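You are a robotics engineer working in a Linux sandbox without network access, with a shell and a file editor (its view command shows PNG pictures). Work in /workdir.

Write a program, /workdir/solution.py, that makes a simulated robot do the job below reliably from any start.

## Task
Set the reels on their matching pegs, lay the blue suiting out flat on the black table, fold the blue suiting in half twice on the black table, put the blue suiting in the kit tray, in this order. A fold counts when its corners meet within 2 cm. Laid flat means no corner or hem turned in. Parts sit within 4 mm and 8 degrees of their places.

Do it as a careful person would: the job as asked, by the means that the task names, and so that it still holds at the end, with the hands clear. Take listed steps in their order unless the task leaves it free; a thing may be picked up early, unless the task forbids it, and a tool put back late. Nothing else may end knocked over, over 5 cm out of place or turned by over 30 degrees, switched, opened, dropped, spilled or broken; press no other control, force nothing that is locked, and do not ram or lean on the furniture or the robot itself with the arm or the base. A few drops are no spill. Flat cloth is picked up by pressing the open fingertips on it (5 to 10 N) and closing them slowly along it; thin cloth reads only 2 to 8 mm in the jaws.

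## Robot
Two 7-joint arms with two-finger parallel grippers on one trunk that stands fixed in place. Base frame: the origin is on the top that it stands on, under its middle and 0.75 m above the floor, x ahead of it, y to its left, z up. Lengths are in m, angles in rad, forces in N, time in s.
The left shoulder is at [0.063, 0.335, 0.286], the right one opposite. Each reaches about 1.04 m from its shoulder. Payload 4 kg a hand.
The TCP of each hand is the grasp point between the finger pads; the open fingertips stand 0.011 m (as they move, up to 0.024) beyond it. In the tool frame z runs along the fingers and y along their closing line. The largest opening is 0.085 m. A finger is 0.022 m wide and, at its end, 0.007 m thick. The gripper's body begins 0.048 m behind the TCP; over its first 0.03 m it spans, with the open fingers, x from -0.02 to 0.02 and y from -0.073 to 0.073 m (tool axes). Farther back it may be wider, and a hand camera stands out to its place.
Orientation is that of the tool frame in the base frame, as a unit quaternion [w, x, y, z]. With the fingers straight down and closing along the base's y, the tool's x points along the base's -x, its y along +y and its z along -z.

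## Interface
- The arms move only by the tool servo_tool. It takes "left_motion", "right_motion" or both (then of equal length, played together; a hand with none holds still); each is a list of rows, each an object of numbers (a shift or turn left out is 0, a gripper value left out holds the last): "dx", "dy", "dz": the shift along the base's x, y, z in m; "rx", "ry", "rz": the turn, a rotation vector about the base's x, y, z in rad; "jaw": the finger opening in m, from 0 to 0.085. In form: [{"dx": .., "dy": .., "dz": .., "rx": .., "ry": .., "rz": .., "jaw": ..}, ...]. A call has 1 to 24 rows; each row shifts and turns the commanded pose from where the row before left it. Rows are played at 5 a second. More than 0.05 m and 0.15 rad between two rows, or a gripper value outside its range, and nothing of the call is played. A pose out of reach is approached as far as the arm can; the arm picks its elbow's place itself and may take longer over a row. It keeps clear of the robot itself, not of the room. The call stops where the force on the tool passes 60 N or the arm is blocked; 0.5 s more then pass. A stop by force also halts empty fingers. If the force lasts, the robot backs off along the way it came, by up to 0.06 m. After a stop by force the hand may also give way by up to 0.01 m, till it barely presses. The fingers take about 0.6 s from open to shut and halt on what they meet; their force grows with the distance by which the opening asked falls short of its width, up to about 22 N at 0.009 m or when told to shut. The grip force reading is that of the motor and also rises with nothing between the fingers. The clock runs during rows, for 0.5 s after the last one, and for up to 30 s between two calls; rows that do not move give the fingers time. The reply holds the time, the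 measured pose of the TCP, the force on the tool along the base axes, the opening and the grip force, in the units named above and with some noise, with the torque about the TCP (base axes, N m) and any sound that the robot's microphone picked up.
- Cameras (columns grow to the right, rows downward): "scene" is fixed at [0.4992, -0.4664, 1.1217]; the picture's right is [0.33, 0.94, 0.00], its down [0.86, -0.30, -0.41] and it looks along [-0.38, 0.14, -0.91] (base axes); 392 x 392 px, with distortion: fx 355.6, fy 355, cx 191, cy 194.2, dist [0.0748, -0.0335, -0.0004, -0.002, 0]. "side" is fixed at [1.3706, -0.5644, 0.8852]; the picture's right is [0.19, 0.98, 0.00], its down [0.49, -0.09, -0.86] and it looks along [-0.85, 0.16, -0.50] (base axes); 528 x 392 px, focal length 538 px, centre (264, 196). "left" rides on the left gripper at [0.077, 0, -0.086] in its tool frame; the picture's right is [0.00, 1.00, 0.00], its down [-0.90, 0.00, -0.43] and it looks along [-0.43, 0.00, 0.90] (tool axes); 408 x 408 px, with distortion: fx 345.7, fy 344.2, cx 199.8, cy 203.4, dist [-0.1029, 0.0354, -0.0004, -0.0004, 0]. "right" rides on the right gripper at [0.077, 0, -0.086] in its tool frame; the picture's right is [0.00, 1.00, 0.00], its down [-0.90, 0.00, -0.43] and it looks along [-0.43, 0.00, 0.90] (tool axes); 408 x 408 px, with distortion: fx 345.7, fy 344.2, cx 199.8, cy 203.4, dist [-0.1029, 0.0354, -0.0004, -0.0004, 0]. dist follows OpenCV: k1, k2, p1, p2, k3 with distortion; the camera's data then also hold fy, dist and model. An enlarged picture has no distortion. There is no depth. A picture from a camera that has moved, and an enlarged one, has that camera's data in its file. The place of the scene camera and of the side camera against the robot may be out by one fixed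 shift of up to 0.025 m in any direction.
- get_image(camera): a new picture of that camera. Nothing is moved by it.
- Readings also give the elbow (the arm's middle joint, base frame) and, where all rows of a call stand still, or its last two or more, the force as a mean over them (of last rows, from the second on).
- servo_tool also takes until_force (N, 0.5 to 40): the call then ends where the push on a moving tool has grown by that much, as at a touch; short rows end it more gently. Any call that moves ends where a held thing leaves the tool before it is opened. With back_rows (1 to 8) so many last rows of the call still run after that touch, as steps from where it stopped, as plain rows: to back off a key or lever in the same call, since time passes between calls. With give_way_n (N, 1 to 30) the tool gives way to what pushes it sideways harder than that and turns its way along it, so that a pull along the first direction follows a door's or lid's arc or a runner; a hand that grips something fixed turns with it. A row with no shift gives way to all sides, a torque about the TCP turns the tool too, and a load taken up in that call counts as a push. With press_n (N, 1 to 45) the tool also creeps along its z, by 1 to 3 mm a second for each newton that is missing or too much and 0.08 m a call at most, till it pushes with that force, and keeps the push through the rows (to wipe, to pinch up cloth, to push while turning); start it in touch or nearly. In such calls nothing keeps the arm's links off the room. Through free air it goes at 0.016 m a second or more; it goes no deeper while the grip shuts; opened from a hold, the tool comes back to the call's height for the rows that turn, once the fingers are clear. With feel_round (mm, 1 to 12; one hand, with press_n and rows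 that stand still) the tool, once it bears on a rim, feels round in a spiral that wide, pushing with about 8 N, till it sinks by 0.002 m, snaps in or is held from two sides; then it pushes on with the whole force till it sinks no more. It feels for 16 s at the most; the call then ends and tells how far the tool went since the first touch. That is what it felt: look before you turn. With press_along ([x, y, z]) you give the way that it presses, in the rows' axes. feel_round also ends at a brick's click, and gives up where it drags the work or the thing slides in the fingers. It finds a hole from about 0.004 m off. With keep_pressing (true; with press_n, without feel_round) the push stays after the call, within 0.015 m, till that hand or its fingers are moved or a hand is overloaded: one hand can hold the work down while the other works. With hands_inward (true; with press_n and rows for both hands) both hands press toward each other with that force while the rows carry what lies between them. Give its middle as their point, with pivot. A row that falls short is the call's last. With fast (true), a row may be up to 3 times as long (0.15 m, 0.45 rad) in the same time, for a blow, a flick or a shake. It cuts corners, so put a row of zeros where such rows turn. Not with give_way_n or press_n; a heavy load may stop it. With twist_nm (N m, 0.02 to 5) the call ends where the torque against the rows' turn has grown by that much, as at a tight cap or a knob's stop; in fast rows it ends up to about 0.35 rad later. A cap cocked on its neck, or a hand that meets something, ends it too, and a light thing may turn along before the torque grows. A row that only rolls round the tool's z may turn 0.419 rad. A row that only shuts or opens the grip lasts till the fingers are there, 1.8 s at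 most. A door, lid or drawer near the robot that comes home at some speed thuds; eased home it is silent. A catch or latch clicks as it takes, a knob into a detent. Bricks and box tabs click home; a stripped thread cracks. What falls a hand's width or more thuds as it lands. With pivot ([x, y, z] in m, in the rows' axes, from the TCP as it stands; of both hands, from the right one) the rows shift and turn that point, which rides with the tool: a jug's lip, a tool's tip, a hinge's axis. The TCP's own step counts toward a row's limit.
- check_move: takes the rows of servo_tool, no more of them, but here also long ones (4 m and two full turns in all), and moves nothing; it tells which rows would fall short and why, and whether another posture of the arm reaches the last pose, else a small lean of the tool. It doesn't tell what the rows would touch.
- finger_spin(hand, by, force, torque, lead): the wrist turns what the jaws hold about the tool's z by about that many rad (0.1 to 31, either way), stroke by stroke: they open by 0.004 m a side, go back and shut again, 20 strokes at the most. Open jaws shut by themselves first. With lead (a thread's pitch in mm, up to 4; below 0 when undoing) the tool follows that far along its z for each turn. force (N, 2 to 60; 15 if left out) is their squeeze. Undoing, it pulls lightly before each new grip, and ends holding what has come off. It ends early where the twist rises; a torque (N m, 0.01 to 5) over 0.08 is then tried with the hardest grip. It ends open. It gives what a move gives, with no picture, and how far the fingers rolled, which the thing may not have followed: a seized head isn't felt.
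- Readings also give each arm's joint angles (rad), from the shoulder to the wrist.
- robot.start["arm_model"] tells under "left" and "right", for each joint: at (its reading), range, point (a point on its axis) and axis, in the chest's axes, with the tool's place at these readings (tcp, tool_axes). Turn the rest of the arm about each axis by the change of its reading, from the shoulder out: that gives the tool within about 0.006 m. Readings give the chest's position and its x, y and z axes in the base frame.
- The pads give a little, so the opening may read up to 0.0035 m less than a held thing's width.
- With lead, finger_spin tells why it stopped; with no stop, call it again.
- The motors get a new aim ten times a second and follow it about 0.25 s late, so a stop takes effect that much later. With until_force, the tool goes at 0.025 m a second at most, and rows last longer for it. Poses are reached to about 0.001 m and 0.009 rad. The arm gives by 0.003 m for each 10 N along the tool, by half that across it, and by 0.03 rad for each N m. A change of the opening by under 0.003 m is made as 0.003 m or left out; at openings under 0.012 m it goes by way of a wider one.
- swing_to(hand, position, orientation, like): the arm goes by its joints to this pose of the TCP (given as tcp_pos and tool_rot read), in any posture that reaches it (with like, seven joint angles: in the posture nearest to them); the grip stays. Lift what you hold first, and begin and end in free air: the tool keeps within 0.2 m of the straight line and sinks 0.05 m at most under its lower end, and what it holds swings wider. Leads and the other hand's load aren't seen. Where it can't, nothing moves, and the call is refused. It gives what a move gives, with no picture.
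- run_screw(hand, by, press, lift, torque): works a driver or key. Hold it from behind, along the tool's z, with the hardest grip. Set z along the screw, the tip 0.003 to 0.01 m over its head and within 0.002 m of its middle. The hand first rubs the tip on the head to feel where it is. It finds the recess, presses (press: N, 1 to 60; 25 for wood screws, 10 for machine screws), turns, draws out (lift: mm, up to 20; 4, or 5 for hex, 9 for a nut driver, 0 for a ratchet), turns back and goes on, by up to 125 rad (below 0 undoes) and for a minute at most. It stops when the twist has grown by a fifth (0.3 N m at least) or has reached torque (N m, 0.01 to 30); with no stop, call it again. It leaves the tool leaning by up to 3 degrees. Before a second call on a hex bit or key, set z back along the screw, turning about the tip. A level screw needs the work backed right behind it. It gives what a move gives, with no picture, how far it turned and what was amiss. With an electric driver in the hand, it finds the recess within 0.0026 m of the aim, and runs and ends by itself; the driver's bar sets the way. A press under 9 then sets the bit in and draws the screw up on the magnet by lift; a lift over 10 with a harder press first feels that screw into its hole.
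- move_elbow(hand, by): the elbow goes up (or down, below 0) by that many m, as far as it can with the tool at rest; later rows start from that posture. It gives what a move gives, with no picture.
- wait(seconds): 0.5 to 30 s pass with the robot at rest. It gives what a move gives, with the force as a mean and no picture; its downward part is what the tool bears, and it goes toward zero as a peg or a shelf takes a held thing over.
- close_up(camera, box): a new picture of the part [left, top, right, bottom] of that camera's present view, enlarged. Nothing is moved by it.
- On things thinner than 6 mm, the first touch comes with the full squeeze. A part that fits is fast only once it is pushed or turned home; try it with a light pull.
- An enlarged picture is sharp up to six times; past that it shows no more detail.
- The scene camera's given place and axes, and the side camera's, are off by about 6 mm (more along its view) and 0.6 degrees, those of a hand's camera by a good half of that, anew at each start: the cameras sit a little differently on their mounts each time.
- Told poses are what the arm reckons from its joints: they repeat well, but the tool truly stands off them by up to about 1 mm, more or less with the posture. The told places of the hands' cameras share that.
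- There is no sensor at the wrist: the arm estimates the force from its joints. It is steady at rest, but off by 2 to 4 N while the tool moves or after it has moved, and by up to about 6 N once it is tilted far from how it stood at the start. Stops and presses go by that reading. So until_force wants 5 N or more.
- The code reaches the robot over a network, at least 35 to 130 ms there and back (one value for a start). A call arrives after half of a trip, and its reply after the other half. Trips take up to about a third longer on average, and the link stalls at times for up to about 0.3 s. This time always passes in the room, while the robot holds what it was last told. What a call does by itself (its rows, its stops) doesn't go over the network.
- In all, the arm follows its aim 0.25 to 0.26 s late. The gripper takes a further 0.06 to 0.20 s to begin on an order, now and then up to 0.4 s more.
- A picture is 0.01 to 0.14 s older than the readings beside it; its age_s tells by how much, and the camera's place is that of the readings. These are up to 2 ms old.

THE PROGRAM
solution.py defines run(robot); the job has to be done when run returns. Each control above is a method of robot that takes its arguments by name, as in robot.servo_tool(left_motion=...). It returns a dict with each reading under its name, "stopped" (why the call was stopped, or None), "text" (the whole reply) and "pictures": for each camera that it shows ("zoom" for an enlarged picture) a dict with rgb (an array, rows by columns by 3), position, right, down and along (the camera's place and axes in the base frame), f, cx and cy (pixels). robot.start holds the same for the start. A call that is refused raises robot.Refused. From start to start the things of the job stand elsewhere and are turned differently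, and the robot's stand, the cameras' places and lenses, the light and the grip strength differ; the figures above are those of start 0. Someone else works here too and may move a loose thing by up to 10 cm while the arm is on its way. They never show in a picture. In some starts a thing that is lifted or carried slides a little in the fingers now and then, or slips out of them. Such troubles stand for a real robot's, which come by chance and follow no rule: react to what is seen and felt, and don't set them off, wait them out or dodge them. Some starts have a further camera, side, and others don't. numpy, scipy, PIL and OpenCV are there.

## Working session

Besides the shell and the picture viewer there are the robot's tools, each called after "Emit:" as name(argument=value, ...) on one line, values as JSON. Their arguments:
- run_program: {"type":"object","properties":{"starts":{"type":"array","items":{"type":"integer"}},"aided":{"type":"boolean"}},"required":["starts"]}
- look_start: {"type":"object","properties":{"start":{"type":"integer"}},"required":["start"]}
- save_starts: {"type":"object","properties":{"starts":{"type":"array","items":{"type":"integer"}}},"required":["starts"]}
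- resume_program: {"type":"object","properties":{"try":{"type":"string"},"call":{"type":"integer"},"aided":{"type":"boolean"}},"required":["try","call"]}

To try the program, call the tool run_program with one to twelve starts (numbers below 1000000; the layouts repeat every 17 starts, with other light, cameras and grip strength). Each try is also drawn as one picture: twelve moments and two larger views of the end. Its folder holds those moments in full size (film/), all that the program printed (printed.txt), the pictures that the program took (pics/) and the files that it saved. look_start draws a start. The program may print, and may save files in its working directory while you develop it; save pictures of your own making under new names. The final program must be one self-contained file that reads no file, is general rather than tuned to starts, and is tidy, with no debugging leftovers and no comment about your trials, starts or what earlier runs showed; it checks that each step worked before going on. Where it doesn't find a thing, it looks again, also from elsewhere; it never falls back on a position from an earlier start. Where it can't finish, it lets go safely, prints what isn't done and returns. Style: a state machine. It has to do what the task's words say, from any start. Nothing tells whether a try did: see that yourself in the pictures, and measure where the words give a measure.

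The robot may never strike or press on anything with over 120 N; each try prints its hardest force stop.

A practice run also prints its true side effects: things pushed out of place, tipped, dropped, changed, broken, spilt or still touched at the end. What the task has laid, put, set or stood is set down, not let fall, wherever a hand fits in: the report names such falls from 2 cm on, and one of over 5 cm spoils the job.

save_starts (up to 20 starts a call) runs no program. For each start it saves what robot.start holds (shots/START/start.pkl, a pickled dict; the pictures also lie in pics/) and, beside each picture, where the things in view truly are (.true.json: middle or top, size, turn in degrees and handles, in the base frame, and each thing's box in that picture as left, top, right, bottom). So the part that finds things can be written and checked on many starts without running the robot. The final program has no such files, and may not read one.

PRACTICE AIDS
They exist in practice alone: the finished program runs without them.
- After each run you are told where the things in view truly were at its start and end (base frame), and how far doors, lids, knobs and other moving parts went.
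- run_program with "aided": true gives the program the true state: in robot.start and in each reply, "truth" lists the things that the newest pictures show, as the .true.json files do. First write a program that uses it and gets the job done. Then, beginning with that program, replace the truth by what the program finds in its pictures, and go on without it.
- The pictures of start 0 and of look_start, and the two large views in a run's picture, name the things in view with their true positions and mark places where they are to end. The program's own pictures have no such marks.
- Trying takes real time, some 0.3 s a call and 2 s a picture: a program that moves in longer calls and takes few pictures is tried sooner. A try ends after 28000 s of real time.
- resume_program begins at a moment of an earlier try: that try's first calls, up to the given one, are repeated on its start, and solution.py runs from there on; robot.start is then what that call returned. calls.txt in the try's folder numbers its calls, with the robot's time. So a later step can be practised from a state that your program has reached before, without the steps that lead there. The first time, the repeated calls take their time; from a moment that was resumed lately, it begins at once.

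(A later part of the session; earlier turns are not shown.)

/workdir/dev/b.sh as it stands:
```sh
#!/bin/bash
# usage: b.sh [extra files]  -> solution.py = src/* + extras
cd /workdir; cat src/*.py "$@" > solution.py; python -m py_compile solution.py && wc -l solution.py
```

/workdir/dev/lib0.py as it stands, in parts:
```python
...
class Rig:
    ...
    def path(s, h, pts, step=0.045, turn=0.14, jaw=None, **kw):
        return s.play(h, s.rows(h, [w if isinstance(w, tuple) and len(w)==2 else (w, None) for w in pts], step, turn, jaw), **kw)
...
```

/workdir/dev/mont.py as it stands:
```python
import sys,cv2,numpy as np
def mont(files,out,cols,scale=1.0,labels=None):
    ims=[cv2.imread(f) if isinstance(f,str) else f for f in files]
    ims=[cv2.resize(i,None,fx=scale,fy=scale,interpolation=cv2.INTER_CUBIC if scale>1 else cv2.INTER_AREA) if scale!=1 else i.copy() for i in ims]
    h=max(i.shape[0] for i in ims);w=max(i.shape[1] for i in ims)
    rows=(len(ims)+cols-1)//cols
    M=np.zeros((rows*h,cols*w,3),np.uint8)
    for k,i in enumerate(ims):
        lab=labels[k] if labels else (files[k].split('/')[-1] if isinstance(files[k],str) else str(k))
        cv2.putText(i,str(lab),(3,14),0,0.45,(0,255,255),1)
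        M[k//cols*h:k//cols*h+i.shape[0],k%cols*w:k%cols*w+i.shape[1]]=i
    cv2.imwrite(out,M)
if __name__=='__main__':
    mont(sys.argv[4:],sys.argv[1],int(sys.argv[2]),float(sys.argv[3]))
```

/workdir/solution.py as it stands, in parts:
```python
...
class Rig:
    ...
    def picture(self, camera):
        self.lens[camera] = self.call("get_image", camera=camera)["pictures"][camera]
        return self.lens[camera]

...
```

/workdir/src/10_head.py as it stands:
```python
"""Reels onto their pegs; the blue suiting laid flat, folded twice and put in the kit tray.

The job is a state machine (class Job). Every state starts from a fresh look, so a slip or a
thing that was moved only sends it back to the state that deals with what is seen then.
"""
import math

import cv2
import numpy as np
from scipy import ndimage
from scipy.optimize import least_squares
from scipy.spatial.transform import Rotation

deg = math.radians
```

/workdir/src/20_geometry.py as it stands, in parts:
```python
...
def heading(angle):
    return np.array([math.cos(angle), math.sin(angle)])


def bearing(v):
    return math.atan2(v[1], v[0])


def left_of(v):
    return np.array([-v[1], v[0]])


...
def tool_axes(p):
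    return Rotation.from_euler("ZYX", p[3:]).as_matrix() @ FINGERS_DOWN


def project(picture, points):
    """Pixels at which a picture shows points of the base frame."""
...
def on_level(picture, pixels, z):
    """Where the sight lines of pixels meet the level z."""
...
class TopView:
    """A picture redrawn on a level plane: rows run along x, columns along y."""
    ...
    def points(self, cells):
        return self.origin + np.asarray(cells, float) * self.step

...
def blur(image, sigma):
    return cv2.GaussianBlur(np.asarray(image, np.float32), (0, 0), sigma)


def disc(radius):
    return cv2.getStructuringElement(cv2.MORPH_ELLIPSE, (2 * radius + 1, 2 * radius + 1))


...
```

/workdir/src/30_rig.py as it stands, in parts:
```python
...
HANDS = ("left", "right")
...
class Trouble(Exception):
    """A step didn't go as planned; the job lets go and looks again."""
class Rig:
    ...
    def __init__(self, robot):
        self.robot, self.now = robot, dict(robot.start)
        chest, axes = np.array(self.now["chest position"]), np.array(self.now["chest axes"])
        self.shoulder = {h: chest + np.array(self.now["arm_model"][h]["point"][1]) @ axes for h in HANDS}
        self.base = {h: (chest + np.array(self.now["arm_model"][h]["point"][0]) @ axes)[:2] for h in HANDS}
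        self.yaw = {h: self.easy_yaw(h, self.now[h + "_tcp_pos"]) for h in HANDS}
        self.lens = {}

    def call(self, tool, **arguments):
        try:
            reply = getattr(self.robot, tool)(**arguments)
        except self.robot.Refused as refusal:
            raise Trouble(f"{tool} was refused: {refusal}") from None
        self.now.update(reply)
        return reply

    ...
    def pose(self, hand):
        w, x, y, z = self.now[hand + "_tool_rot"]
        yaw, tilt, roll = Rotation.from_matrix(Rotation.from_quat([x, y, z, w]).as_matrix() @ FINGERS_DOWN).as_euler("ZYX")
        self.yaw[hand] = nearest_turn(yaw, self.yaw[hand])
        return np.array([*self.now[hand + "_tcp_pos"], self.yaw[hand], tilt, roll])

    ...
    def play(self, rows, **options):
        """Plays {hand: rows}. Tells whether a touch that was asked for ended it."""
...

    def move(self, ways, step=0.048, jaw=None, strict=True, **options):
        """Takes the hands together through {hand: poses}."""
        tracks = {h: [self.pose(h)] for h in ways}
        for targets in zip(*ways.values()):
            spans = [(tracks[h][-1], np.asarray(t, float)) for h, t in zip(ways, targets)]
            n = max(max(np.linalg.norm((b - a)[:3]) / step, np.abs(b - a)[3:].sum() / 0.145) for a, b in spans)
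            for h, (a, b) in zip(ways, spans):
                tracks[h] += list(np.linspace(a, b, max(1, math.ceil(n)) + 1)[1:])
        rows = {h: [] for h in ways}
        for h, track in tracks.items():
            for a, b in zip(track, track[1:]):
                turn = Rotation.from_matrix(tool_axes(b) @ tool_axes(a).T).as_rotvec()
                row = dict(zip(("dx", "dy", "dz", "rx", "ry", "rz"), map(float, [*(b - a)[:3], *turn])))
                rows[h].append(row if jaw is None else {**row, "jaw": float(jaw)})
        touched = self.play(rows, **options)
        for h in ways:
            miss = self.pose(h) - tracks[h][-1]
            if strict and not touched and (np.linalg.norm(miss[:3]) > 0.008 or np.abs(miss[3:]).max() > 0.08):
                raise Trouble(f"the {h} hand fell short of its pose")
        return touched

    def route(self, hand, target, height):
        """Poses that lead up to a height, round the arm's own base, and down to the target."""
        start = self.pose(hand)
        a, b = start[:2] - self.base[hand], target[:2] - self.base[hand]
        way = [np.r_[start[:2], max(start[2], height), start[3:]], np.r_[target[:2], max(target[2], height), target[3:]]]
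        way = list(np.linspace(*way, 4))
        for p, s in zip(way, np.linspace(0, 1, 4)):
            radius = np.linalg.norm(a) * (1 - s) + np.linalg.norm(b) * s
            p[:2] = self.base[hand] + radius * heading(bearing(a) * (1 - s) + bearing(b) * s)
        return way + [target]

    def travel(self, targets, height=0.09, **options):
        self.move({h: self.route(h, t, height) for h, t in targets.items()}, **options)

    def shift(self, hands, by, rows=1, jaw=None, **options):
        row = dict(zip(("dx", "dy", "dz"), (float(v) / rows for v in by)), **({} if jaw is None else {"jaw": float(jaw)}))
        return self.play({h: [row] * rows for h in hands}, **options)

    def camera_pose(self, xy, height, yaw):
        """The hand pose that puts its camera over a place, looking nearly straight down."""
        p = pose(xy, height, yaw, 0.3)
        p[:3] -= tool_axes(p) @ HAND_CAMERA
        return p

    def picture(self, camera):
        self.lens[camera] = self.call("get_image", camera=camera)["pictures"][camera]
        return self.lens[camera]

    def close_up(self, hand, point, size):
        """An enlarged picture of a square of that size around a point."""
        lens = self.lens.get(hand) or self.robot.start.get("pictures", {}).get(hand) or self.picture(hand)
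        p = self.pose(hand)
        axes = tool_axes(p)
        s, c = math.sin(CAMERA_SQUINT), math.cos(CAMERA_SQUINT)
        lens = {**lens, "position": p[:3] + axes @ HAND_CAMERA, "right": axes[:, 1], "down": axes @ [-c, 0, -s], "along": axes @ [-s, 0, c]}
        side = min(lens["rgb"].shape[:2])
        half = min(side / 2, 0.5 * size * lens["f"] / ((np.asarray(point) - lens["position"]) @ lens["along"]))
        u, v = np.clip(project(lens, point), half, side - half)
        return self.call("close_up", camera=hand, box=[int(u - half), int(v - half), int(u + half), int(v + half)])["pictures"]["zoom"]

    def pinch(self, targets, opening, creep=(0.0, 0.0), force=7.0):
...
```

```bash
cd /workdir; cat runs/025_start2/log.txt | cut -c1-170; grep -h -v "every row" runs/025_start{6,13,8}/log.txt | cut -c1-150
cat > src/50_tray_vision.py <<'E'


# ---------------------------------------------------------------- seeing the tray, its pegs and the reels

TRAY_SIZE = np.array([0.29, 0.23])  # toward the row of pegs, and along it
TRAY_RIM, TRAY_FLOOR = 0.04, 0.005
PEG_ROW, PEG_PITCH, PEG_COUNT = 0.1115, 0.055, 4  # the row lies that far from the tray's middle
DISC_RADIUS = 0.024  # the coloured disc under each peg
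REEL_RADIUS, REEL_HEIGHT, BORE_RADIUS = 0.0175, 0.052, 0.0036
REEL_TOP = TRAY_FLOOR + REEL_HEIGHT


def shades(rgb):
    return np.log(np.asarray(rgb, np.float32) + 10)


def tint(rgb):
    """Colour without brightness."""
    s = shades(rgb)
    return np.stack([s[..., 0] - s[..., 1], s[..., 2] - s[..., 1]], -1)


def band_mean(image, mask):
    return cv2.filter2D(image, -1, mask.astype(np.float32) / mask.sum(), borderType=cv2.BORDER_REPLICATE)


class Tray:
    """The tray's middle, and the way from there to its row of pegs."""

    def __init__(self, centre, angle):
        self.centre, self.out = np.asarray(centre, float), heading(angle)
        self.along = left_of(self.out)

    def place(self, out, along):
        return self.centre + np.multiply.outer(out, self.out) + np.multiply.outer(along, self.along)

    def local(self, points):
        return (np.asarray(points) - self.centre) @ np.array([self.out, self.along]).T

    @property
    def pegs(self):
        return self.place(PEG_ROW, (np.arange(PEG_COUNT) - (PEG_COUNT - 1) / 2) * PEG_PITCH)

    def fitted(self, numbers, points):
        """The tray moved so that the pegs of these numbers stand at these points."""
        old, new = self.pegs[numbers] @ [1, 1j], np.asarray(points) @ [1, 1j]
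        turn = np.exp(1j * np.angle(np.vdot(old - old.mean(), new - new.mean()) + 1e-12))
        centre = new.mean() + (self.centre @ [1, 1j] - old.mean()) * turn
        return Tray([centre.real, centre.imag], bearing(self.out) + np.angle(turn))


def find_tray(picture, near, size):
    """Looks for the tray's light rim on the dark table; its coloured end is the one with the pegs."""
    view = TopView(picture, near, size, TRAY_RIM, 0.003)
    light = np.where(view.seen, shades(view.rgb).mean(-1), np.median(shades(view.rgb)[view.seen]))
    warm = np.where(view.seen, np.clip(tint(view.rgb) @ [1, -1], -0.2, 0.6), 0)
    woody = (np.minimum(light, np.percentile(light, 85)) + warm).astype(np.float32)
    x, y = np.mgrid[-68:69, -68:69] * view.step
    best = (0.45, None, None)
    for angle in np.arange(0, math.pi, deg(2)):
        c, s = heading(angle)
        beyond = np.maximum(np.abs(c * x + s * y) - TRAY_SIZE[0] / 2, np.abs(c * y - s * x) - TRAY_SIZE[1] / 2)
        kernel = np.clip(-beyond / view.step, -1, 1) * (np.abs(beyond) < 0.007)
        kernel = np.where(kernel > 0, kernel / kernel[kernel > 0].sum(), -kernel / kernel[kernel < 0].sum())
        score = cv2.filter2D(woody, -1, kernel.astype(np.float32), borderType=cv2.BORDER_REPLICATE)
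        if score.max() > best[0]:
            best = (score.max(), view.points(np.unravel_index(score.argmax(), score.shape)), angle)
    if best[1] is None:
        return None
    return max((Tray(best[1], best[2] + turn) for turn in (0, math.pi)), key=lambda t: np.nanstd(disc_tints(picture, t), axis=0).sum())


def colours_at(picture, points):
    """The colours that a picture shows at points; nan outside of it."""
    u, v = np.moveaxis(project(picture, points), -1, 0)
    rgb = np.asarray(picture["rgb"], np.float32)
    return np.stack([ndimage.map_coordinates(rgb[..., k], [v, u], order=1, cval=np.nan) for k in range(3)], -1)


def lifted(points, z):
    return np.concatenate([points, np.broadcast_to(z, points.shape[:-1])[..., None]], -1)


def spokes(count):
    return np.array([heading(a) for a in np.arange(count) * 2 * math.pi / count])


def disc_tints(picture, tray):
    """The discs' colours, taken near their rims, which stay in sight around a reel."""
    ring = tray.pegs[:, None] + (DISC_RADIUS - 0.003) * spokes(32)
    tints = np.ma.masked_invalid(tint(colours_at(picture, lifted(ring, TRAY_FLOOR))))
    return np.ma.median(tints, axis=1).filled(np.nan)


def fit_circle(picture, centre, radius, z, slack=0.005):
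    """The centre of a level circle's rim near a guess, or None if too little of the rim shows."""
    rays = spokes(72)
    for slack in (slack, 0.002):
        radii = radius + np.arange(-slack - 0.0015, slack + 0.0016, 0.00025)
        profile = shades(colours_at(picture, lifted(centre + rays[:, None] * radii[:, None], z)))
        profile = ndimage.gaussian_filter1d(profile, 0.7, axis=0, mode="wrap")
        step = np.nan_to_num(ndimage.gaussian_filter1d(profile, 2, axis=1, order=1))[:, 6:-6]
        edge = np.linalg.norm(step - 0.7 * step.mean(-1, keepdims=True), axis=-1)
        ticks = np.arange(-slack, slack + 1e-6, 0.00025)
        shifts = np.stack(np.meshgrid(ticks, ticks), -1).reshape(-1, 2)
        cells = (shifts @ rays.T + slack) / 0.00025
        edge = np.minimum(edge, np.percentile(edge.max(1), 60))
        score = ndimage.map_coordinates(edge, [np.broadcast_to(np.arange(72), cells.shape), cells], order=1).mean(1)
        centre = centre + shifts[score.argmax()]
    off = radii[6:-6][np.linalg.norm(step - 0.7 * step.mean(-1, keepdims=True), axis=-1).argmax(1)] - radius - shifts[score.argmax()] @ rays.T
    on_rim = np.abs(off) < 0.0008
    if on_rim.mean() < 0.5:
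        return None
    return centre + np.linalg.lstsq(np.c_[rays, np.ones(72)][on_rim], off[on_rim], rcond=None)[0][:2]


def find_reels(picture, near, size, z=REEL_TOP):
    """The centres of standing reels: white tops with a dark bore."""
    view = TopView(picture, near, size, z)
    white = shades(view.rgb)[..., 2]
    r = np.hypot(*np.mgrid[-23:24, -23:24]) * view.step
    face = (r > BORE_RADIUS + 0.002) & (r < REEL_RADIUS - 0.002)
    level = band_mean(white, face)
    unevenness = np.sqrt(np.maximum(band_mean(white ** 2, face) - level ** 2, 0))
    rim = level - band_mean(white, (r > REEL_RADIUS + 0.001) & (r < REEL_RADIUS + 0.005))
    bore = level - band_mean(white, r < BORE_RADIUS - 0.001)
    score = (np.minimum(2 * rim, bore) - unevenness) * view.seen
    peaks = np.argwhere((score == ndimage.maximum_filter(score, 25)) & (score > 0.25))
    return [c for c in (fit_circle(picture, view.points(p), REEL_RADIUS, z, 0.003) for p in peaks) if c is not None]


def thread_tints(picture, reel, others):
    """Colour samples of the thread, from that part of a reel's side that the camera sees."""
    eye = np.asarray(picture["position"])
    turns = bearing(eye[:2] - reel) + np.linspace(-0.7, 0.7, 9)
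    side = np.array([[*(reel + (REEL_RADIUS - 0.002) * heading(a)), z] for a in turns for z in np.linspace(0.014, 0.048, 12)])
    on_top = eye[:2] + (side[:, :2] - eye[:2]) * (REEL_TOP - eye[2]) / (side[:, 2:] - eye[2])
    clear = np.all([np.linalg.norm(on_top - c, axis=1) > REEL_RADIUS + 0.003 for c in [reel, *others]], axis=0)
    tints = tint(colours_at(picture, side[clear]))
    return tints[np.isfinite(tints).all(1)]


def remounted(picture, mount):
    """A picture with its camera shifted and turned, in its own axes, by these six numbers."""
    axes = np.array([picture["right"], picture["down"], picture["along"]], float).T
    right, down, along = (axes @ Rotation.from_rotvec(mount[3:]).as_matrix()).T
    return {**picture, "position": picture["position"] + axes @ mount[:3], "right": right, "down": down, "along": along}


def fit_mount(sightings):
    """How a hand's camera sits on its mount, so that all its sightings of a thing agree.

    Takes {thing: [(picture, place at which it shows the thing, height)]}, and tells the mount
    and the greatest disagreement that is left."""
    groups = [[(p, project(p, [*xy, z]), z) for p, xy, z in seen] for seen in sightings.values() if len(seen) > 1]

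    def misfit(mount):
        places = [np.array([on_level(remounted(p, mount), uv, z) for p, uv, z in group]) for group in groups]
        return np.concatenate([(p - p.mean(0)).ravel() / 0.0003 for p in places] + [mount[:3] / 0.004, mount[3:] / deg(0.5)])

    fit = least_squares(misfit, np.zeros(6), x_scale=0.001, loss="soft_l1", diff_step=1e-3)
    return fit.x, np.abs(fit.fun[:-6]).max(initial=0) * 0.0003
E
cat > dev/tt.py <<'E'
import sys,glob,pickle,time
sys.path.insert(0,'/workdir/dev')
from mont import mont
exec(''.join(open(f).read() for f in ['/workdir/src/10_head.py','/workdir/src/20_geometry.py','/workdir/src/50_tray_vision.py']))
def r1(v): return np.round(np.asarray(v,float)*1000,1).tolist()
for r in sorted(glob.glob('/workdir/runs/025*')):
    L=pickle.load(open(r+'/log.pkl','rb')); T={}
    for e in L:
        for t in e['truth']: T[t['name']+('_top' if 'top' in t else '')]=t
    c=np.array(T['kit tray']['centre'][:2]); reels={k.split()[0]:np.array(v['centre'][:2]) for k,v in T.items() if 'reel' in k}
    S={}; line=r[-8:]; TT={}; DT=[]
    for e in L[:3]:
        p=e['pic']; t0=time.time(); tr=find_tray(p,c,0.5); t1=time.time()
        line+=' T%s %.0f'%(r1(tr.centre-c),(math.degrees(bearing(tr.out))-90-T['kit tray']['yaw']+180)%360-180)
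        n=0
        for k,g in enumerate(tr.pegs):
            f=fit_circle(p,g,DISC_RADIUS,TRAY_FLOOR)
            if f is not None: S.setdefault(k,[]).append((p,f,TRAY_FLOOR+0.0005)); n+=1
        R=find_reels(p,c,0.4); DT.append(disc_tints(p,tr))
        for q in R:
            k=min(reels,key=lambda k:np.linalg.norm(reels[k]-q)); S.setdefault(k,[]).append((p,q,REEL_TOP))
            TT.setdefault(k,[]).append(thread_tints(p,q,[o for o in R if o is not q]))
        line+=' d%d r%d'%(n,len(R))
    m,bad=fit_mount(S); print(line,'dt %.2f %.2f'%(t1-t0,time.time()-t1))
    P={k:np.mean([on_level(remounted(p,m),project(p,[*xy,z]),z) for p,xy,z in v],0) for k,v in S.items()}
    print('  mount',r1(m),'bad',r1(bad),'reel err',[r1(P[k]-reels[k]) for k in reels])
    ya=deg(T['kit tray']['yaw']+90); tt=Tray(c,ya); print('  pegs',[r1(tt.local(P[k])) for k in range(4) if k in P])
    p=remounted(L[3]['pic'],m); print('  hover',[r1(q-P['teal']) for q in find_reels(p,reels['teal'],0.08)], 'discs',np.round(np.nanmedian(DT,0),2).tolist())
    print('  thread',{k:(np.round(np.median(np.concatenate(v),0),2).tolist(),len(np.concatenate(v))) for k,v in TT.items()})
E
python dev/tt.py
```

```text
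peg [0.108, -0.233] 0.10799339938352016
150 0 0 left hand would fall short: row 2, 3 (row 2: the arm would meet the robot's body; short by 0.024 m and 0.0 rad; no clear posture reaches the last pose
150 -0.15 0 left hand would fall short: row 2, 3 (row 2: the arm would meet the robot's body; short by 0.024 m and 0.0 rad; no clear posture reaches the last pose
150 -0.3 0 left hand would fall short: row 2, 3 (row 2: the arm would meet the robot's body; short by 0.024 m and 0.0 rad; no clear posture reaches the last pose
180 0 0 left hand would fall short: row 2, 3 (row 2: the arm would meet the robot's body; short by 0.015 m and 0.0 rad; no clear posture reaches the last pose
180 -0.15 0 left hand would fall short: row 2, 3 (row 2: the arm would meet the robot's body; short by 0.01 m and 0.0 rad; no clear posture reaches the last pose 
180 -0.3 0 left hand would fall short: row 2, 3 (row 2: the arm would meet the robot's body; short by 0.004 m and 0.0 rad; no clear posture reaches the last pose
210 0 0 left hand would fall short: row 2 (row 2: the arm would meet the other arm; short by 0.004 m and 0.0 rad; another posture of the arm reaches the last 
210 -0.15 0 every row is in reach
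210 -0.3 0 every row is in reach
240 0 0 left hand would fall short: row 2 (row 2: the arm would meet the other arm; short by 0.006 m and 0.0 rad; another posture of the arm reaches the last 
240 -0.15 0 every row is in reach
240 -0.3 0 every row is in reach
peg [0.1, -0.203] 0.13308501042566742
peg [0.136, -0.216] 0.13686734129550465
peg [0.101, -0.176] 0.15970250268093317
5_start1 T[5.0, -7.0] -1 d1 r4 T[5.0, -7.0] -1 d0 r4 T[5.0, -7.0] -1 d0 r4 dt 0.23 0.11
  mount [-0.4, -1.9, -0.1, -0.6, 1.3, 0.4] bad 0.3 reel err [[-0.7, 0.2], [-0.6, 0.3], [-0.5, -0.5], [-0.7, 0.2]]
  pegs [[108.7, 27.3]]
  hover [[-1.1, -0.6]] discs [[0.2199999988079071, 0.09000000357627869], [0.4699999988079071, -0.550000011920929], [-0.1899999976158142, -0.30000001192092896], [0.1599999964237213, -0.30000001192092896]]
  thread {'teal': ([-0.17000000178813934, -0.28999999165534973], 136), 'orange': ([0.5799999833106995, -0.6600000262260437], 138), 'cream': ([0.18000000715255737, -0.3700000047683716], 145), 'purple': ([0.25999999046325684, 0.009999999776482582], 118)}
_start10 T[-1.0, -7.0] -1 d3 r4 T[8.0, -7.0] 1 d1 r4 T[8.0, -4.0] 1 d3 r4 dt 0.23 0.12
  mount [-0.0, -0.9, 2.0, -2.8, 0.1, -0.1] bad 1.1 reel err [[0.5, -1.0], [1.0, -1.1], [0.1, -1.1], [0.6, -0.7]]
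  pegs [[110.5, -82.6], [111.1, -27.5], [110.7, 27.3], [110.4, 82.6]]
  hover [[0.8, 0.1]] discs [[0.25, 0.30000001192092896], [0.5199999809265137, -0.6299999952316284], [-0.49000000953674316, -0.25999999046325684], [0.1599999964237213, -0.33000001311302185]]
  thread {'teal': ([-0.1599999964237213, -0.33000001311302185], 136), 'orange': ([0.5400000214576721, -0.6399999856948853], 134), 'purple': ([0.27000001072883606, 0.009999999776482582], 118), 'cream': ([0.18000000715255737, -0.38999998569488525], 145)}
_start11 T[35.0, 14.0] 90 d1 r4 T[11.0, -13.0] 0 d0 r4 T[38.0, -19.0] 90 d0 r4 dt 0.22 0.11
  mount [2.0, 3.3, 0.6, -0.6, 0.8, -0.2] bad 0.2 reel err [[-0.5, 1.5], [0.6, 1.6], [-0.2, 0.3], [-1.3, 0.8]]
  pegs [[54.2, 76.1]]
  hover [[0.1, -1.5]] discs [[0.25999999046325684, -0.4099999964237213], [0.17000000178813934, -0.30000001192092896], [0.12999999523162842, -0.2800000011920929], [0.12999999523162842, -0.23999999463558197]]
  thread {'teal': ([-0.10000000149011612, -0.3499999940395355], 143), 'orange': ([0.550000011920929, -0.6299999952316284], 127), 'cream': ([0.2199999988079071, -0.4300000071525574], 141), 'purple': ([0.28999999165534973, -0.09000000357627869], 99)}
_start13 T[29.0, 26.0] -90 d1 r4 T[32.0, 26.0] -90 d0 r4 T[5.0, -1.0] 0 d4 r5 dt 0.26 0.20
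  mount [-0.6, -29.5, 316.6, -13.1, -129.3, -2.4] bad 0.7 reel err [[60.7, -62.3], [-44.9, -69.3], [-43.9, 14.3], [54.7, 20.3]]
  pegs [[12.1, -22.1], [12.2, -14.5], [12.2, -7.0], [12.2, 0.3]]
  hover [] discs [[0.2800000011920929, -0.36000001430511475], [0.23999999463558197, -0.46000000834465027], [0.12999999523162842, -0.25], [0.25, -0.4399999976158142]]
  thread {'cream': ([0.2199999988079071, -0.4099999964237213], 229), 'purple': ([0.33000001311302185, -0.029999999329447746], 138), 'orange': ([0.10000000149011612, -0.18000000715255737], 150), 'teal': ([-0.1599999964237213, -0.27000001072883606], 172)}
_start16 T[-1.0, -7.0] -1 d1 r4 T[8.0, -10.0] 1 d1 r4 T[11.0, -4.0] 1 d4 r4 dt 0.22 0.13
  mount [-2.5, 0.7, 0.4, -3.6, 2.1, 1.1] bad 0.9 reel err [[0.2, -0.4], [0.8, -0.6], [0.3, -0.2], [0.5, -0.2]]
  pegs [[110.8, -83.4], [111.3, -27.9], [111.1, 26.7], [103.2, 71.5]]
  hover [[0.7, 0.1]] discs [[0.2199999988079071, 0.25], [0.5400000214576721, -0.5799999833106995], [-0.4399999976158142, -0.25], [0.15000000596046448, -0.3100000023841858]]
  thread {'teal': ([-0.1599999964237213, -0.2800000011920929], 143), 'orange': ([0.5400000214576721, -0.6100000143051147], 134), 'cream': ([0.17000000178813934, -0.3700000047683716], 145), 'purple': ([0.2800000011920929, 0.029999999329447746], 105)}
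5_start2 T[8.0, -10.0] 1 d1 r4 T[14.0, 5.0] 1 d1 r4 T[11.0, 11.0] 1 d0 r4 dt 0.22 0.12
  mount [-0.2, 2.4, 0.3, 2.2, 3.7, 1.3] bad 0.2 reel err [[-0.1, 0.1], [-0.4, 1.7], [1.0, 1.5], [1.1, -0.2]]
  pegs [[107.0, -83.0], [106.7, -22.8]]
  hover [[2.0, -0.3]] discs [[0.20000000298023224, 0.05000000074505806], [0.2800000011920929, -0.5400000214576721], [-0.23000000417232513, -0.10000000149011612], [0.029999999329447746, -0.2199999988079071]]
  thread {'orange': ([0.46000000834465027, -0.6299999952316284], 68), 'purple': ([0.20000000298023224, -0.009999999776482582], 167), 'teal': ([-0.1599999964237213, -0.28999999165534973], 134), 'cream': ([0.05000000074505806, -0.27000001072883606], 165)}
5_start6 T[2.0, -4.0] -1 d4 r4 T[2.0, -10.0] -1 d0 r5 T[8.0, -10.0] -1 d2 r4 dt 0.23 0.21
  mount [0.7, -30.5, 314.1, 166.6, -3.0, -0.6] bad 0.5 reel err [[48.3, -71.9], [-56.6, -61.9], [-41.6, 20.0], [56.3, 10.0]]
  pegs [[16.7, -12.2], [16.6, -4.2], [16.8, 3.3], [16.3, 11.5]]
  hover [] discs [[0.23000000417232513, 0.27000001072883606], [0.3799999952316284, -0.3700000047683716], [-0.3100000023841858, -0.07999999821186066], [0.03999999910593033, -0.11999999731779099]]
  thread {'purple': ([0.28999999165534973, 0.07999999821186066], 147), 'cream': ([0.15000000596046448, -0.28999999165534973], 239), 'orange': ([0.44999998807907104, -0.49000000953674316], 79), 'teal': ([-0.23999999463558197, -0.20999999344348907], 169)}
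5_start8 T[35.0, 14.0] -91 d1 r4 T[2.0, -10.0] -1 d4 r4 T[11.0, 5.0] -1 d0 r5 dt 0.23 0.19
  mount [0.0, -29.3, 313.4, 67.2, -354.3, -4.5] bad 1.3 reel err [[29.0, -80.7], [-69.5, -45.9], [-35.9, 29.8], [56.9, -3.0]]
  pegs [[0.3, -2.4], [1.1, 5.2], [2.3, 13.0], [3.4, 21.6]]
  hover [] discs [[0.2199999988079071, 0.07000000029802322], [0.25999999046325684, -0.3799999952316284], [-0.20999999344348907, -0.10000000149011612], [0.05000000074505806, -0.11999999731779099]]
  thread {'purple': ([0.30000001192092896, 0.05999999865889549], 148), 'cream': ([0.18000000715255737, -0.36000001430511475], 231), 'orange': ([0.07999999821186066, -0.18000000715255737], 163), 'teal': ([-0.1599999964237213, -0.23000000417232513], 158)}
```

```bash
cd /workdir; cat > /tmp/v.py <<'E'
import sys,glob,pickle,time
sys.path.insert(0,'/workdir/dev')
from mont import mont
exec(''.join(open(f).read() for f in ['/workdir/src/10_head.py','/workdir/src/20_geometry.py','/workdir/src/50_tray_vision.py']))
ims=[];lab=[]
for s in (11,13,6):
    L=pickle.load(open(f'/workdir/runs/025_start{s}/log.pkl','rb')); T={}
    for e in L:
        for t in e['truth']: T[t['name']+('_top' if 'top' in t else '')]=t
    c=np.array(T['kit tray']['centre'][:2]); tt=Tray(c,deg(T['kit tray']['yaw']+90))
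    for e in L[:3]:
        v=TopView(e['pic'],c,0.4,0.04); im=np.clip(v.rgb,0,255).astype(np.uint8)[...,::-1].copy()
        px=lambda p:tuple(int(round(a)) for a in ((np.array(p[:2])-v.origin)/v.step)[::-1])
        for a in (-1,1):
            for b in (-1,1): cv2.drawMarker(im,px(tt.place(a*0.145,b*0.115)),(0,0,255),0,9,1)
        ims.append(im); lab.append(s)
    ims.append(L[3]['pic']['rgb'][...,::-1].copy()); lab.append(s)
mont(ims,'/workdir/view/a.png',4,0.9,lab)
E
python /tmp/v.py
```

```text
(no output)
```

View /workdir/view/a.png

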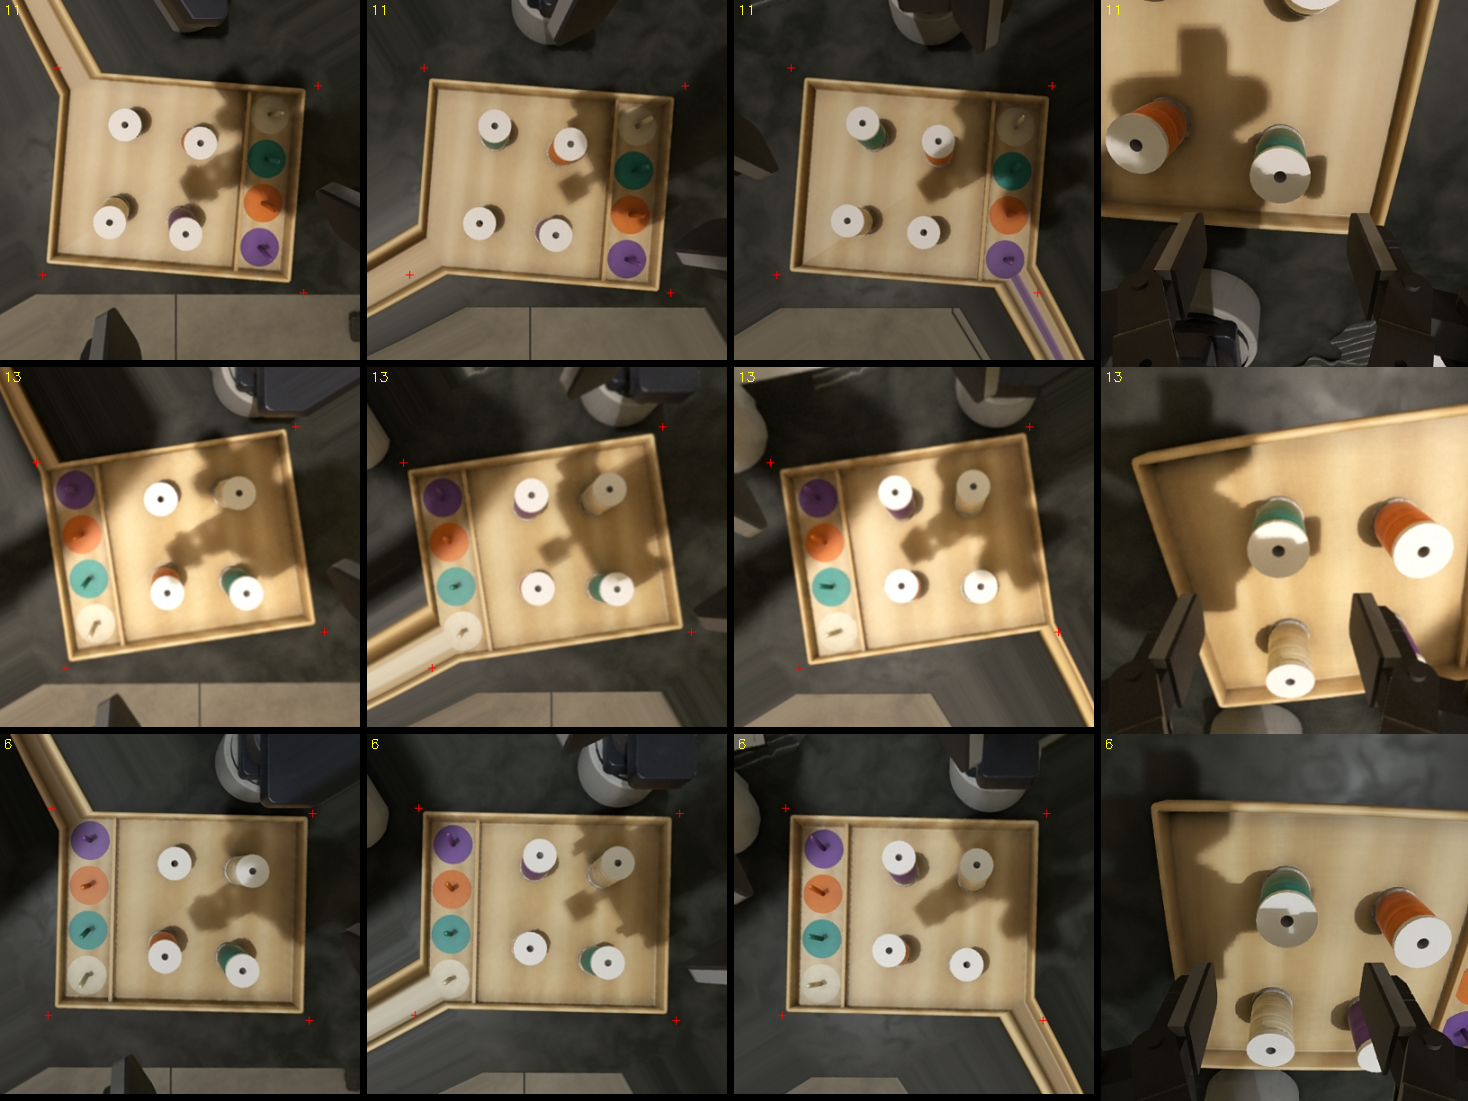

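```bash
cd /workdir; python - <<'E'
import re
s=open('src/50_tray_vision.py').read()
a=s.index('def fit_circle'); b=s.index('def thread_tints')
s=s[:a]+'''def fit_circle(picture, centre, radius, z, slack):
    """The centre of a level circle within slack of a guess, or None if too little of its rim shows."""
    rays, step = spokes(72), 0.0002
    ticks = np.arange(-slack, slack + step / 2, step)
    shifts = np.stack(np.meshgrid(ticks, ticks), -1).reshape(-1, 2)
    for reach in (slack, 0.001):
        offsets = np.arange(-reach - 0.0016, reach + 0.0017, step)
        profile = shades(colours_at(picture, lifted(centre + rays[:, None] * (radius + offsets)[:, None], z)))
        change = np.nan_to_num(ndimage.gaussian_filter(profile, (0.7, 2, 0), order=(0, 1, 0), mode=("wrap", "nearest", "nearest")))
        edge = np.linalg.norm(change - 0.7 * change.mean(-1, keepdims=True), axis=-1)  # shadows count for less
        if reach == slack:
            cells = (shifts @ rays.T - offsets[0]) / step
            votes = ndimage.map_coordinates(np.sqrt(edge), [np.broadcast_to(np.arange(len(rays)), cells.shape), cells], order=1)
            centre = centre + shifts[votes.sum(1).argmax()]
    off = offsets[4:-4][edge[:, 4:-4].argmax(1)]
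    on_rim = np.abs(off) < 0.001
    model = np.c_[rays, np.ones(len(rays))]
    for _ in range(3):
        if on_rim.mean() < 0.45:
            return None
        fit = np.linalg.lstsq(model[on_rim], off[on_rim], rcond=None)[0]
        on_rim = np.abs(off - model @ fit) < 0.0006
    return centre + fit[:2]


def find_reels(picture, near, size, z=REEL_TOP):
    """The centres of standing reels: light round tops with a dark bore."""
    view = TopView(picture, near, size, z)
    light = blur(shades(view.rgb)[..., 2], 0.7)
    face = [ndimage.shift(light, r / view.step * ray, order=1, mode="nearest") for r in (0.0065, 0.013) for ray in spokes(8)]
    bore = cv2.dilate(light, disc(1))
    score = (np.min(face, axis=0) - bore) * view.seen
    reels = []
    for peak in np.argwhere((score == ndimage.maximum_filter(score, 21)) & (score > 0.2)):
        centre = fit_circle(picture, view.points(peak), BORE_RADIUS, z, 0.0016)
        rim = None if centre is None else fit_circle(picture, centre, REEL_RADIUS, z, 0.0012)
        if rim is not None and np.linalg.norm(rim - centre) < 0.001:
            reels.append((centre + rim) / 2)
    return reels


'''+s[b:]
a=s.index('def fit_mount')
s=s[:a]+'''def fit_mount(sightings):
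    """How a hand's camera sits on its mount, so that all its sightings of a thing agree.

    Takes, for each thing, a list of (picture, point at which it shows the thing)."""
    groups = [[(p, project(p, point), point[2]) for p, point in seen] for seen in sightings if len(seen) > 1]

    def misfit(mount):
        places = [np.array([on_level(remounted(p, mount), uv, z) for p, uv, z in group]) for group in groups]
        apart = np.concatenate([(p - p.mean(0)).ravel() / 0.0004 for p in places])
        return np.r_[apart / (1 + apart ** 2) ** 0.25, mount[:3] / 0.003, mount[3:] / deg(0.4)]

    return least_squares(lambda milli: misfit(milli / 1000), np.zeros(6), diff_step=1e-3).x / 1000 if groups else np.zeros(6)
'''
s=s.replace('TRAY_RIM, TRAY_FLOOR = 0.04, 0.005','TRAY_RIM, TRAY_FLOOR = 0.022, 0.005').replace('0.1115, 0.055','0.111, 0.055')
open('src/50_tray_vision.py','w').write(s)
t=open('dev/tt.py').read()
t=t.replace("fit_circle(p,g,DISC_RADIUS,TRAY_FLOOR)","fit_circle(p,g,DISC_RADIUS,TRAY_FLOOR,0.005)").replace("(p,f,TRAY_FLOOR+0.0005)","(p,[*f,TRAY_FLOOR])").replace("(p,q,REEL_TOP)","(p,[*q,REEL_TOP])")
t=t.replace("m,bad=fit_mount(S)","m=fit_mount(S.values())").replace("P={k:np.mean([on_level(remounted(p,m),project(p,[*xy,z]),z) for p,xy,z in v],0) for k,v in S.items()}","Q={k:np.array([on_level(remounted(p,m),project(p,q),q[2]) for p,q in v]) for k,v in S.items()}; P={k:v.mean(0) for k,v in Q.items()}; bad=max(abs(Q[k]-P[k]).max() for k in Q)")
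t=t.replace("np.round(np.nanmedian(DT,0),2)","np.round(np.nanmedian(DT,0).astype(float),2)").replace("np.round(np.median(np.concatenate(v),0),2)","np.round(np.median(np.concatenate(v),0).astype(float),2)")
open('dev/tt.py','w').write(t)
E
python dev/tt.py
```

```text
5_start1 T[2.0, -1.0] -1 d4 r4 T[-1.0, 2.0] -1 d4 r4 T[-1.0, -1.0] -1 d4 r4 dt 0.26 0.17
  mount [-1.1, -2.4, 0.1, -1.8, 3.3, 1.4] bad 0.5 reel err [[-0.7, 0.2], [-0.6, 0.3], [-0.5, -0.4], [-0.7, 0.1]]
  pegs [[111.1, -82.2], [111.4, -27.3], [111.7, 27.6], [111.9, 82.5]]
  hover [[-0.9, -0.2]] discs [[0.28, 0.44], [0.65, -0.72], [-0.64, -0.2], [0.13, -0.26]]
  thread {'teal': ([-0.18, -0.3], 136), 'orange': ([0.58, -0.67], 138), 'cream': ([0.18, -0.37], 145), 'purple': ([0.26, 0.01], 118)}
_start10 T[2.0, -1.0] 1 d4 r4 T[2.0, -1.0] 1 d4 r4 T[-1.0, -1.0] 1 d4 r4 dt 0.27 0.25
  mount [-0.6, 0.9, 0.2, 2.3, 1.6, 1.0] bad 0.1 reel err [[0.8, -1.5], [0.6, -1.5], [-0.1, -0.9], [0.9, -0.7]]
  pegs [[112.4, -83.2], [112.0, -27.6], [111.5, 27.8], [111.2, 83.2]]
  hover [[-0.1, 0.7]] discs [[0.29, 0.44], [0.62, -0.74], [-0.63, -0.23], [0.14, -0.32]]
  thread {'teal': ([-0.16, -0.33], 136), 'orange': ([0.54, -0.64], 134), 'purple': ([0.27, 0.01], 118), 'cream': ([0.18, -0.39], 145)}
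_start11 T[-1.0, -4.0] 0 d4 r4 T[2.0, -1.0] 0 d4 r4 T[2.0, 5.0] 0 d4 r4 dt 0.31 0.28
  mount [1.0, 4.5, 0.2, 3.4, 3.7, 0.9] bad 0.2 reel err [[-0.4, 1.2], [0.5, 1.4], [-0.3, 0.4], [-1.2, 0.8]]
  pegs [[110.8, -82.5], [111.3, -27.9], [111.9, 26.7], [112.4, 81.4]]
  hover [[-0.8, -0.9]] discs [[0.32, 0.41], [0.58, -0.73], [-0.6, -0.26], [0.17, -0.35]]
  thread {'teal': ([-0.11, -0.35], 143), 'orange': ([0.55, -0.64], 127), 'cream': ([0.21, -0.43], 141), 'purple': ([0.29, -0.08], 99)}
_start13 T[-1.0, -1.0] 0 d4 r4 T[-1.0, 2.0] 0 d4 r4 T[-1.0, 2.0] 0 d4 r4 dt 0.32 0.33
  mount [1.1, -0.8, -0.6, -2.7, 2.1, -0.5] bad 0.7 reel err [[-1.1, 0.0], [-0.4, 0.9], [0.1, 0.4], [-0.6, -0.6]]
  pegs [[113.7, -82.3], [113.0, -26.8], [112.4, 28.4], [111.8, 83.9]]
  hover [[-0.3, -0.4]] discs [[0.39, 0.29], [0.45, -0.45], [-0.34, -0.1], [0.07, -0.15]]
  thread {'cream': ([0.22, -0.4], 229), 'purple': ([0.33, -0.02], 138), 'orange': ([0.52, -0.56], 68), 'teal': ([-0.17, -0.27], 172)}
_start16 T[-1.0, -1.0] 1 d4 r4 T[-1.0, -1.0] 1 d4 r4 T[2.0, -1.0] 1 d4 r4 dt 0.31 0.28
  mount [-1.8, 1.9, -0.4, -0.3, 0.0, 0.4] bad 0.2 reel err [[0.4, -0.6], [0.7, -0.8], [0.0, -0.1], [0.6, -0.1]]
  pegs [[112.4, -83.2], [112.2, -27.9], [112.0, 27.4], [111.9, 82.6]]
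  hover [[0.2, -0.1]] discs [[0.26, 0.43], [0.61, -0.68], [-0.61, -0.21], [0.13, -0.29]]
  thread {'teal': ([-0.16, -0.28], 143), 'orange': ([0.54, -0.62], 134), 'cream': ([0.17, -0.37], 145), 'purple': ([0.28, 0.02], 107)}
5_start2 T[2.0, -1.0] 1 d4 r4 T[2.0, 2.0] 1 d4 r4 T[2.0, 2.0] 1 d4 r4 dt 0.32 0.26
  mount [-0.1, 2.8, -0.3, 3.4, 3.4, 1.3] bad 0.2 reel err [[0.0, 0.2], [-0.2, 1.5], [1.0, 1.4], [1.0, 0.0]]
  pegs [[110.2, -82.0], [109.9, -27.4], [109.6, 27.1], [109.4, 81.7]]
  hover [[1.4, -0.3]] discs [[0.26, 0.43], [0.48, -0.64], [-0.63, -0.03], [-0.01, -0.18]]
  thread {'orange': ([0.46, -0.62], 68), 'purple': ([0.21, 0.01], 167), 'teal': ([-0.16, -0.29], 134), 'cream': ([0.05, -0.27], 165)}
5_start6 T[-1.0, 2.0] -1 d4 r4 T[-4.0, -1.0] -1 d4 r4 T[-1.0, -4.0] -1 d4 r4 dt 0.31 0.25
  mount [-3.1, -1.3, -0.2, 2.4, 0.6, 1.3] bad 0.2 reel err [[0.2, -0.1], [0.2, -0.8], [0.2, -0.5], [0.4, -0.1]]
  pegs [[112.2, -83.8], [112.6, -28.6], [113.0, 26.5], [113.4, 81.7]]
  hover [[-0.4, 0.4]] discs [[0.24, 0.41], [0.42, -0.38], [-0.41, -0.05], [0.03, -0.11]]
  thread {'purple': ([0.29, 0.09], 147), 'cream': ([0.15, -0.29], 239), 'orange': ([0.47, -0.51], 65), 'teal': ([-0.26, -0.21], 169)}
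5_start8 T[-4.0, 2.0] -1 d4 r4 T[-1.0, -1.0] -1 d4 r4 T[2.0, -1.0] -1 d4 r4 dt 0.26 0.29
  mount [-0.5, 1.3, -0.4, -1.9, -4.7, 0.7] bad 0.5 reel err [[-0.9, 1.4], [-0.0, -0.2], [-1.0, -0.2], [-1.0, 1.3]]
  pegs [[111.7, -85.2], [112.3, -29.6], [112.9, 26.0], [113.6, 81.6]]
  hover [[-0.2, 0.3]] discs [[0.25, 0.44], [0.36, -0.4], [-0.43, -0.04], [0.02, -0.09]]
  thread {'purple': ([0.31, 0.08], 150), 'cream': ([0.17, -0.36], 231), 'orange': ([0.43, -0.45], 72), 'teal': ([-0.16, -0.23], 158)}
```

```bash
cd /workdir; python - <<'E'
s=open('src/30_rig.py').read()
a=s.index('    def move(self'); b=s.index('    def route(self')
s=s[:a]+'''    def rows(self, ways, step, turn, jaw):
        """Rows that take the hands together through {hand: poses}."""
        tracks = {h: [self.pose(h)] for h in ways}
        for targets in zip(*ways.values()):
            spans = [(tracks[h][-1], np.asarray(t, float)) for h, t in zip(ways, targets)]
            n = max(max(np.linalg.norm((b - a)[:3]) / step, np.abs(b - a)[3:].sum() / turn) for a, b in spans)
            for h, (a, b) in zip(ways, spans):
                tracks[h] += list(np.linspace(a, b, max(1, math.ceil(n)) + 1)[1:])
        rows = {h: [] for h in ways}
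        for h, track in tracks.items():
            for a, b in zip(track, track[1:]):
                spin = Rotation.from_matrix(tool_axes(b) @ tool_axes(a).T).as_rotvec()
                row = dict(zip(("dx", "dy", "dz", "rx", "ry", "rz"), map(float, [*(b - a)[:3], *spin])))
                rows[h].append(row if jaw is None else {**row, "jaw": float(jaw)})
        return rows

    def move(self, ways, step=0.048, jaw=None, strict=True, **options):
        touched = self.play(self.rows(ways, step, 0.145, jaw), **options)
        for h, way in ways.items():
            miss = self.pose(h) - way[-1]
            if strict and not touched and (np.linalg.norm(miss[:3]) > 0.008 or np.abs(miss[3:]).max() > 0.08):
                raise Trouble(f"the {h} hand fell short of its pose")
        return touched

    def reaches(self, ways, jaw=None):
        rows = self.rows(ways, 0.5, 1.2, jaw)
        return "every row is in reach" in self.call("check_move", **{h + "_motion": r for h, r in rows.items()})["text"]

    def trim(self, hand, target):
        """Takes out the millimetre that a move may leave."""
        miss = target[:3] - self.pose(hand)[:3]
        if np.linalg.norm(miss) > 0.0005:
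            self.shift([hand], miss)

'''+s[b:]
s=s.replace('''        self.lens[camera] = self.call("get_image", camera=camera)["pictures"][camera]
        return self.lens[camera]
''','''        self.lens[camera] = self.call("get_image", camera=camera)["pictures"][camera]
        return remounted(self.lens[camera], self.mount.get(camera, np.zeros(6)))
''')
s=s.replace('''        return self.call("close_up", camera=hand, box=[int(u - half), int(v - half), int(u + half), int(v + half)])["pictures"]["zoom"]
''','''        box = [int(u - half), int(v - half), int(u + half), int(v + half)]
        return remounted(self.call("close_up", camera=hand, box=box)["pictures"]["zoom"], self.mount[hand])
''')
s=s.replace('''        self.lens = {}
''','''        self.lens, self.mount = {}, {h: np.zeros(6) for h in HANDS}
''')
open('src/30_rig.py','w').write(s)
s=open('src/10_head.py').read()
s=s.replace('import least_squares','import least_squares, linear_sum_assignment').replace('import math\n','import math\nfrom collections import Counter\n')
open('src/10_head.py','w').write(s)
E
python - <<'E'
import pickle,glob,numpy as np
L=pickle.load(open('/workdir/runs/024_start0/log.pkl','rb'))
for e in L[:3]: print({k:(v if k!='rgb' else v.shape) for k,v in e['pic'].items()})
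E
```

```text
{'position': array([ 0.2196, -0.0795,  0.5002]), 'right': array([-2.0e-04,  1.0e+00,  1.1e-03]), 'down': array([ 0.9892, -0.    ,  0.1466]), 'along': array([ 0.1466,  0.0011, -0.9892]), 'f': 345.7, 'cx': 199.8, 'cy': 203.4, 'fy': 344.2, 'dist': array([-0.1029,  0.0354, -0.0004, -0.0004,  0.    ]), 'model': 'radial', 'age_s': 0.017, 'rgb': (408, 408, 3)}
{'position': array([ 0.2197, -0.0794,  0.5002]), 'right': array([-2.e-04,  1.e+00,  9.e-04]), 'down': array([9.893e-01, 1.000e-04, 1.464e-01]), 'along': array([ 1.464e-01,  9.000e-04, -9.893e-01]), 'f': 498.0, 'cx': 177.1, 'cy': 309.2, 'age_s': 0.044, 'rgb': (408, 408, 3)}
{'position': array([ 0.2198, -0.0794,  0.5002]), 'right': array([-3.e-04,  1.e+00,  8.e-04]), 'down': array([9.893e-01, 2.000e-04, 1.462e-01]), 'along': array([ 1.462e-01,  8.000e-04, -9.893e-01]), 'f': 764.2, 'cx': -17.2, 'cy': 358.5, 'age_s': 0.048, 'rgb': (408, 408, 3)}
```

```bash
cd /workdir; cat > src/60_reels.py <<'E'


# ---------------------------------------------------------------- the reels

REEL_GRIP = REEL_TOP + 0.002  # the TCP's height when it takes a standing reel
PEG_TIP = 0.04


def clearance(way, things):
    """How near a broken line comes to any of some places."""
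    line = np.concatenate([np.linspace(a[:2], b[:2], 30) for a, b in zip(way, way[1:])])
    return min((np.linalg.norm(line - t, axis=1).min() for t in things), default=1.0)


class Reel:
    def __init__(self, sightings):
        self.sightings = sightings
        self.place, self.peg = None, None


class ReelWork:
    """The states in which the left hand sets the reels on their pegs."""

    def locate_tray(self):
        rig = self.rig
        scene = rig.picture("scene")
        middle = on_level(scene, [[scene["cx"], scene["cy"]]], 0.0)[0]
        self.tray = find_tray(scene, middle, 1.5) if self.visits["locate_tray"] == 1 else None
        for y in (0.0, -0.15, 0.15):
            if self.tray is None or abs(self.tray.centre[1]) > 0.4:
                rig.travel({"left": rig.camera_pose([0.22, y], 0.55, deg(20))}, height=0.2, strict=False)
                self.tray = find_tray(rig.picture("left"), [0.22, y], 0.7)
        return self.survey_tray if self.tray else self.locate_tray

    def survey_tray(self):
        """Looks at the tray from three sides, which also tells how the camera sits on the hand."""
        rig = self.rig
        yaws = sorted(map(deg, (30, 120, 210)), key=lambda yaw: abs(yaw - rig.pose("left")[3]))
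        pictures, reels = [], []
        for yaw, z in zip(yaws, (0.31, 0.27, 0.23)):
            rig.travel({"left": pose(self.tray.centre, z, yaw, 0.22)}, height=0.14, jaw=0.085, strict=False)
            picture = rig.picture("left")
            tray = find_tray(picture, self.tray.centre, 0.6)
            if not pictures and tray is None:
                return self.locate_tray
            if tray and np.linalg.norm(tray.centre - self.tray.centre) > (0.02 if pictures else 0.05):
                self.tray = tray
                return self.survey_tray
            self.tray = self.tray if pictures else tray
            pictures.append(picture)
            for place in find_reels(picture, self.tray.centre, 0.56):
                seen = next((r for r in reels if np.linalg.norm(r[0][1][:2] - place) < 0.02), None)
                reels.append([(picture, np.r_[place, REEL_TOP])]) if seen is None else seen.append((picture, np.r_[place, REEL_TOP]))
        reels = [r for r in reels if len(r) > 1]
        if len(reels) > PEG_COUNT:
            return self.survey_tray
        discs = [[] for _ in range(PEG_COUNT)]
        for picture in pictures:
            mount = fit_mount(reels)
            guesses = [project(remounted(pictures[0], mount), [*p, TRAY_FLOOR]) for p in self.tray.pegs]
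        return None
E
echo
```

```text
(no output)
```

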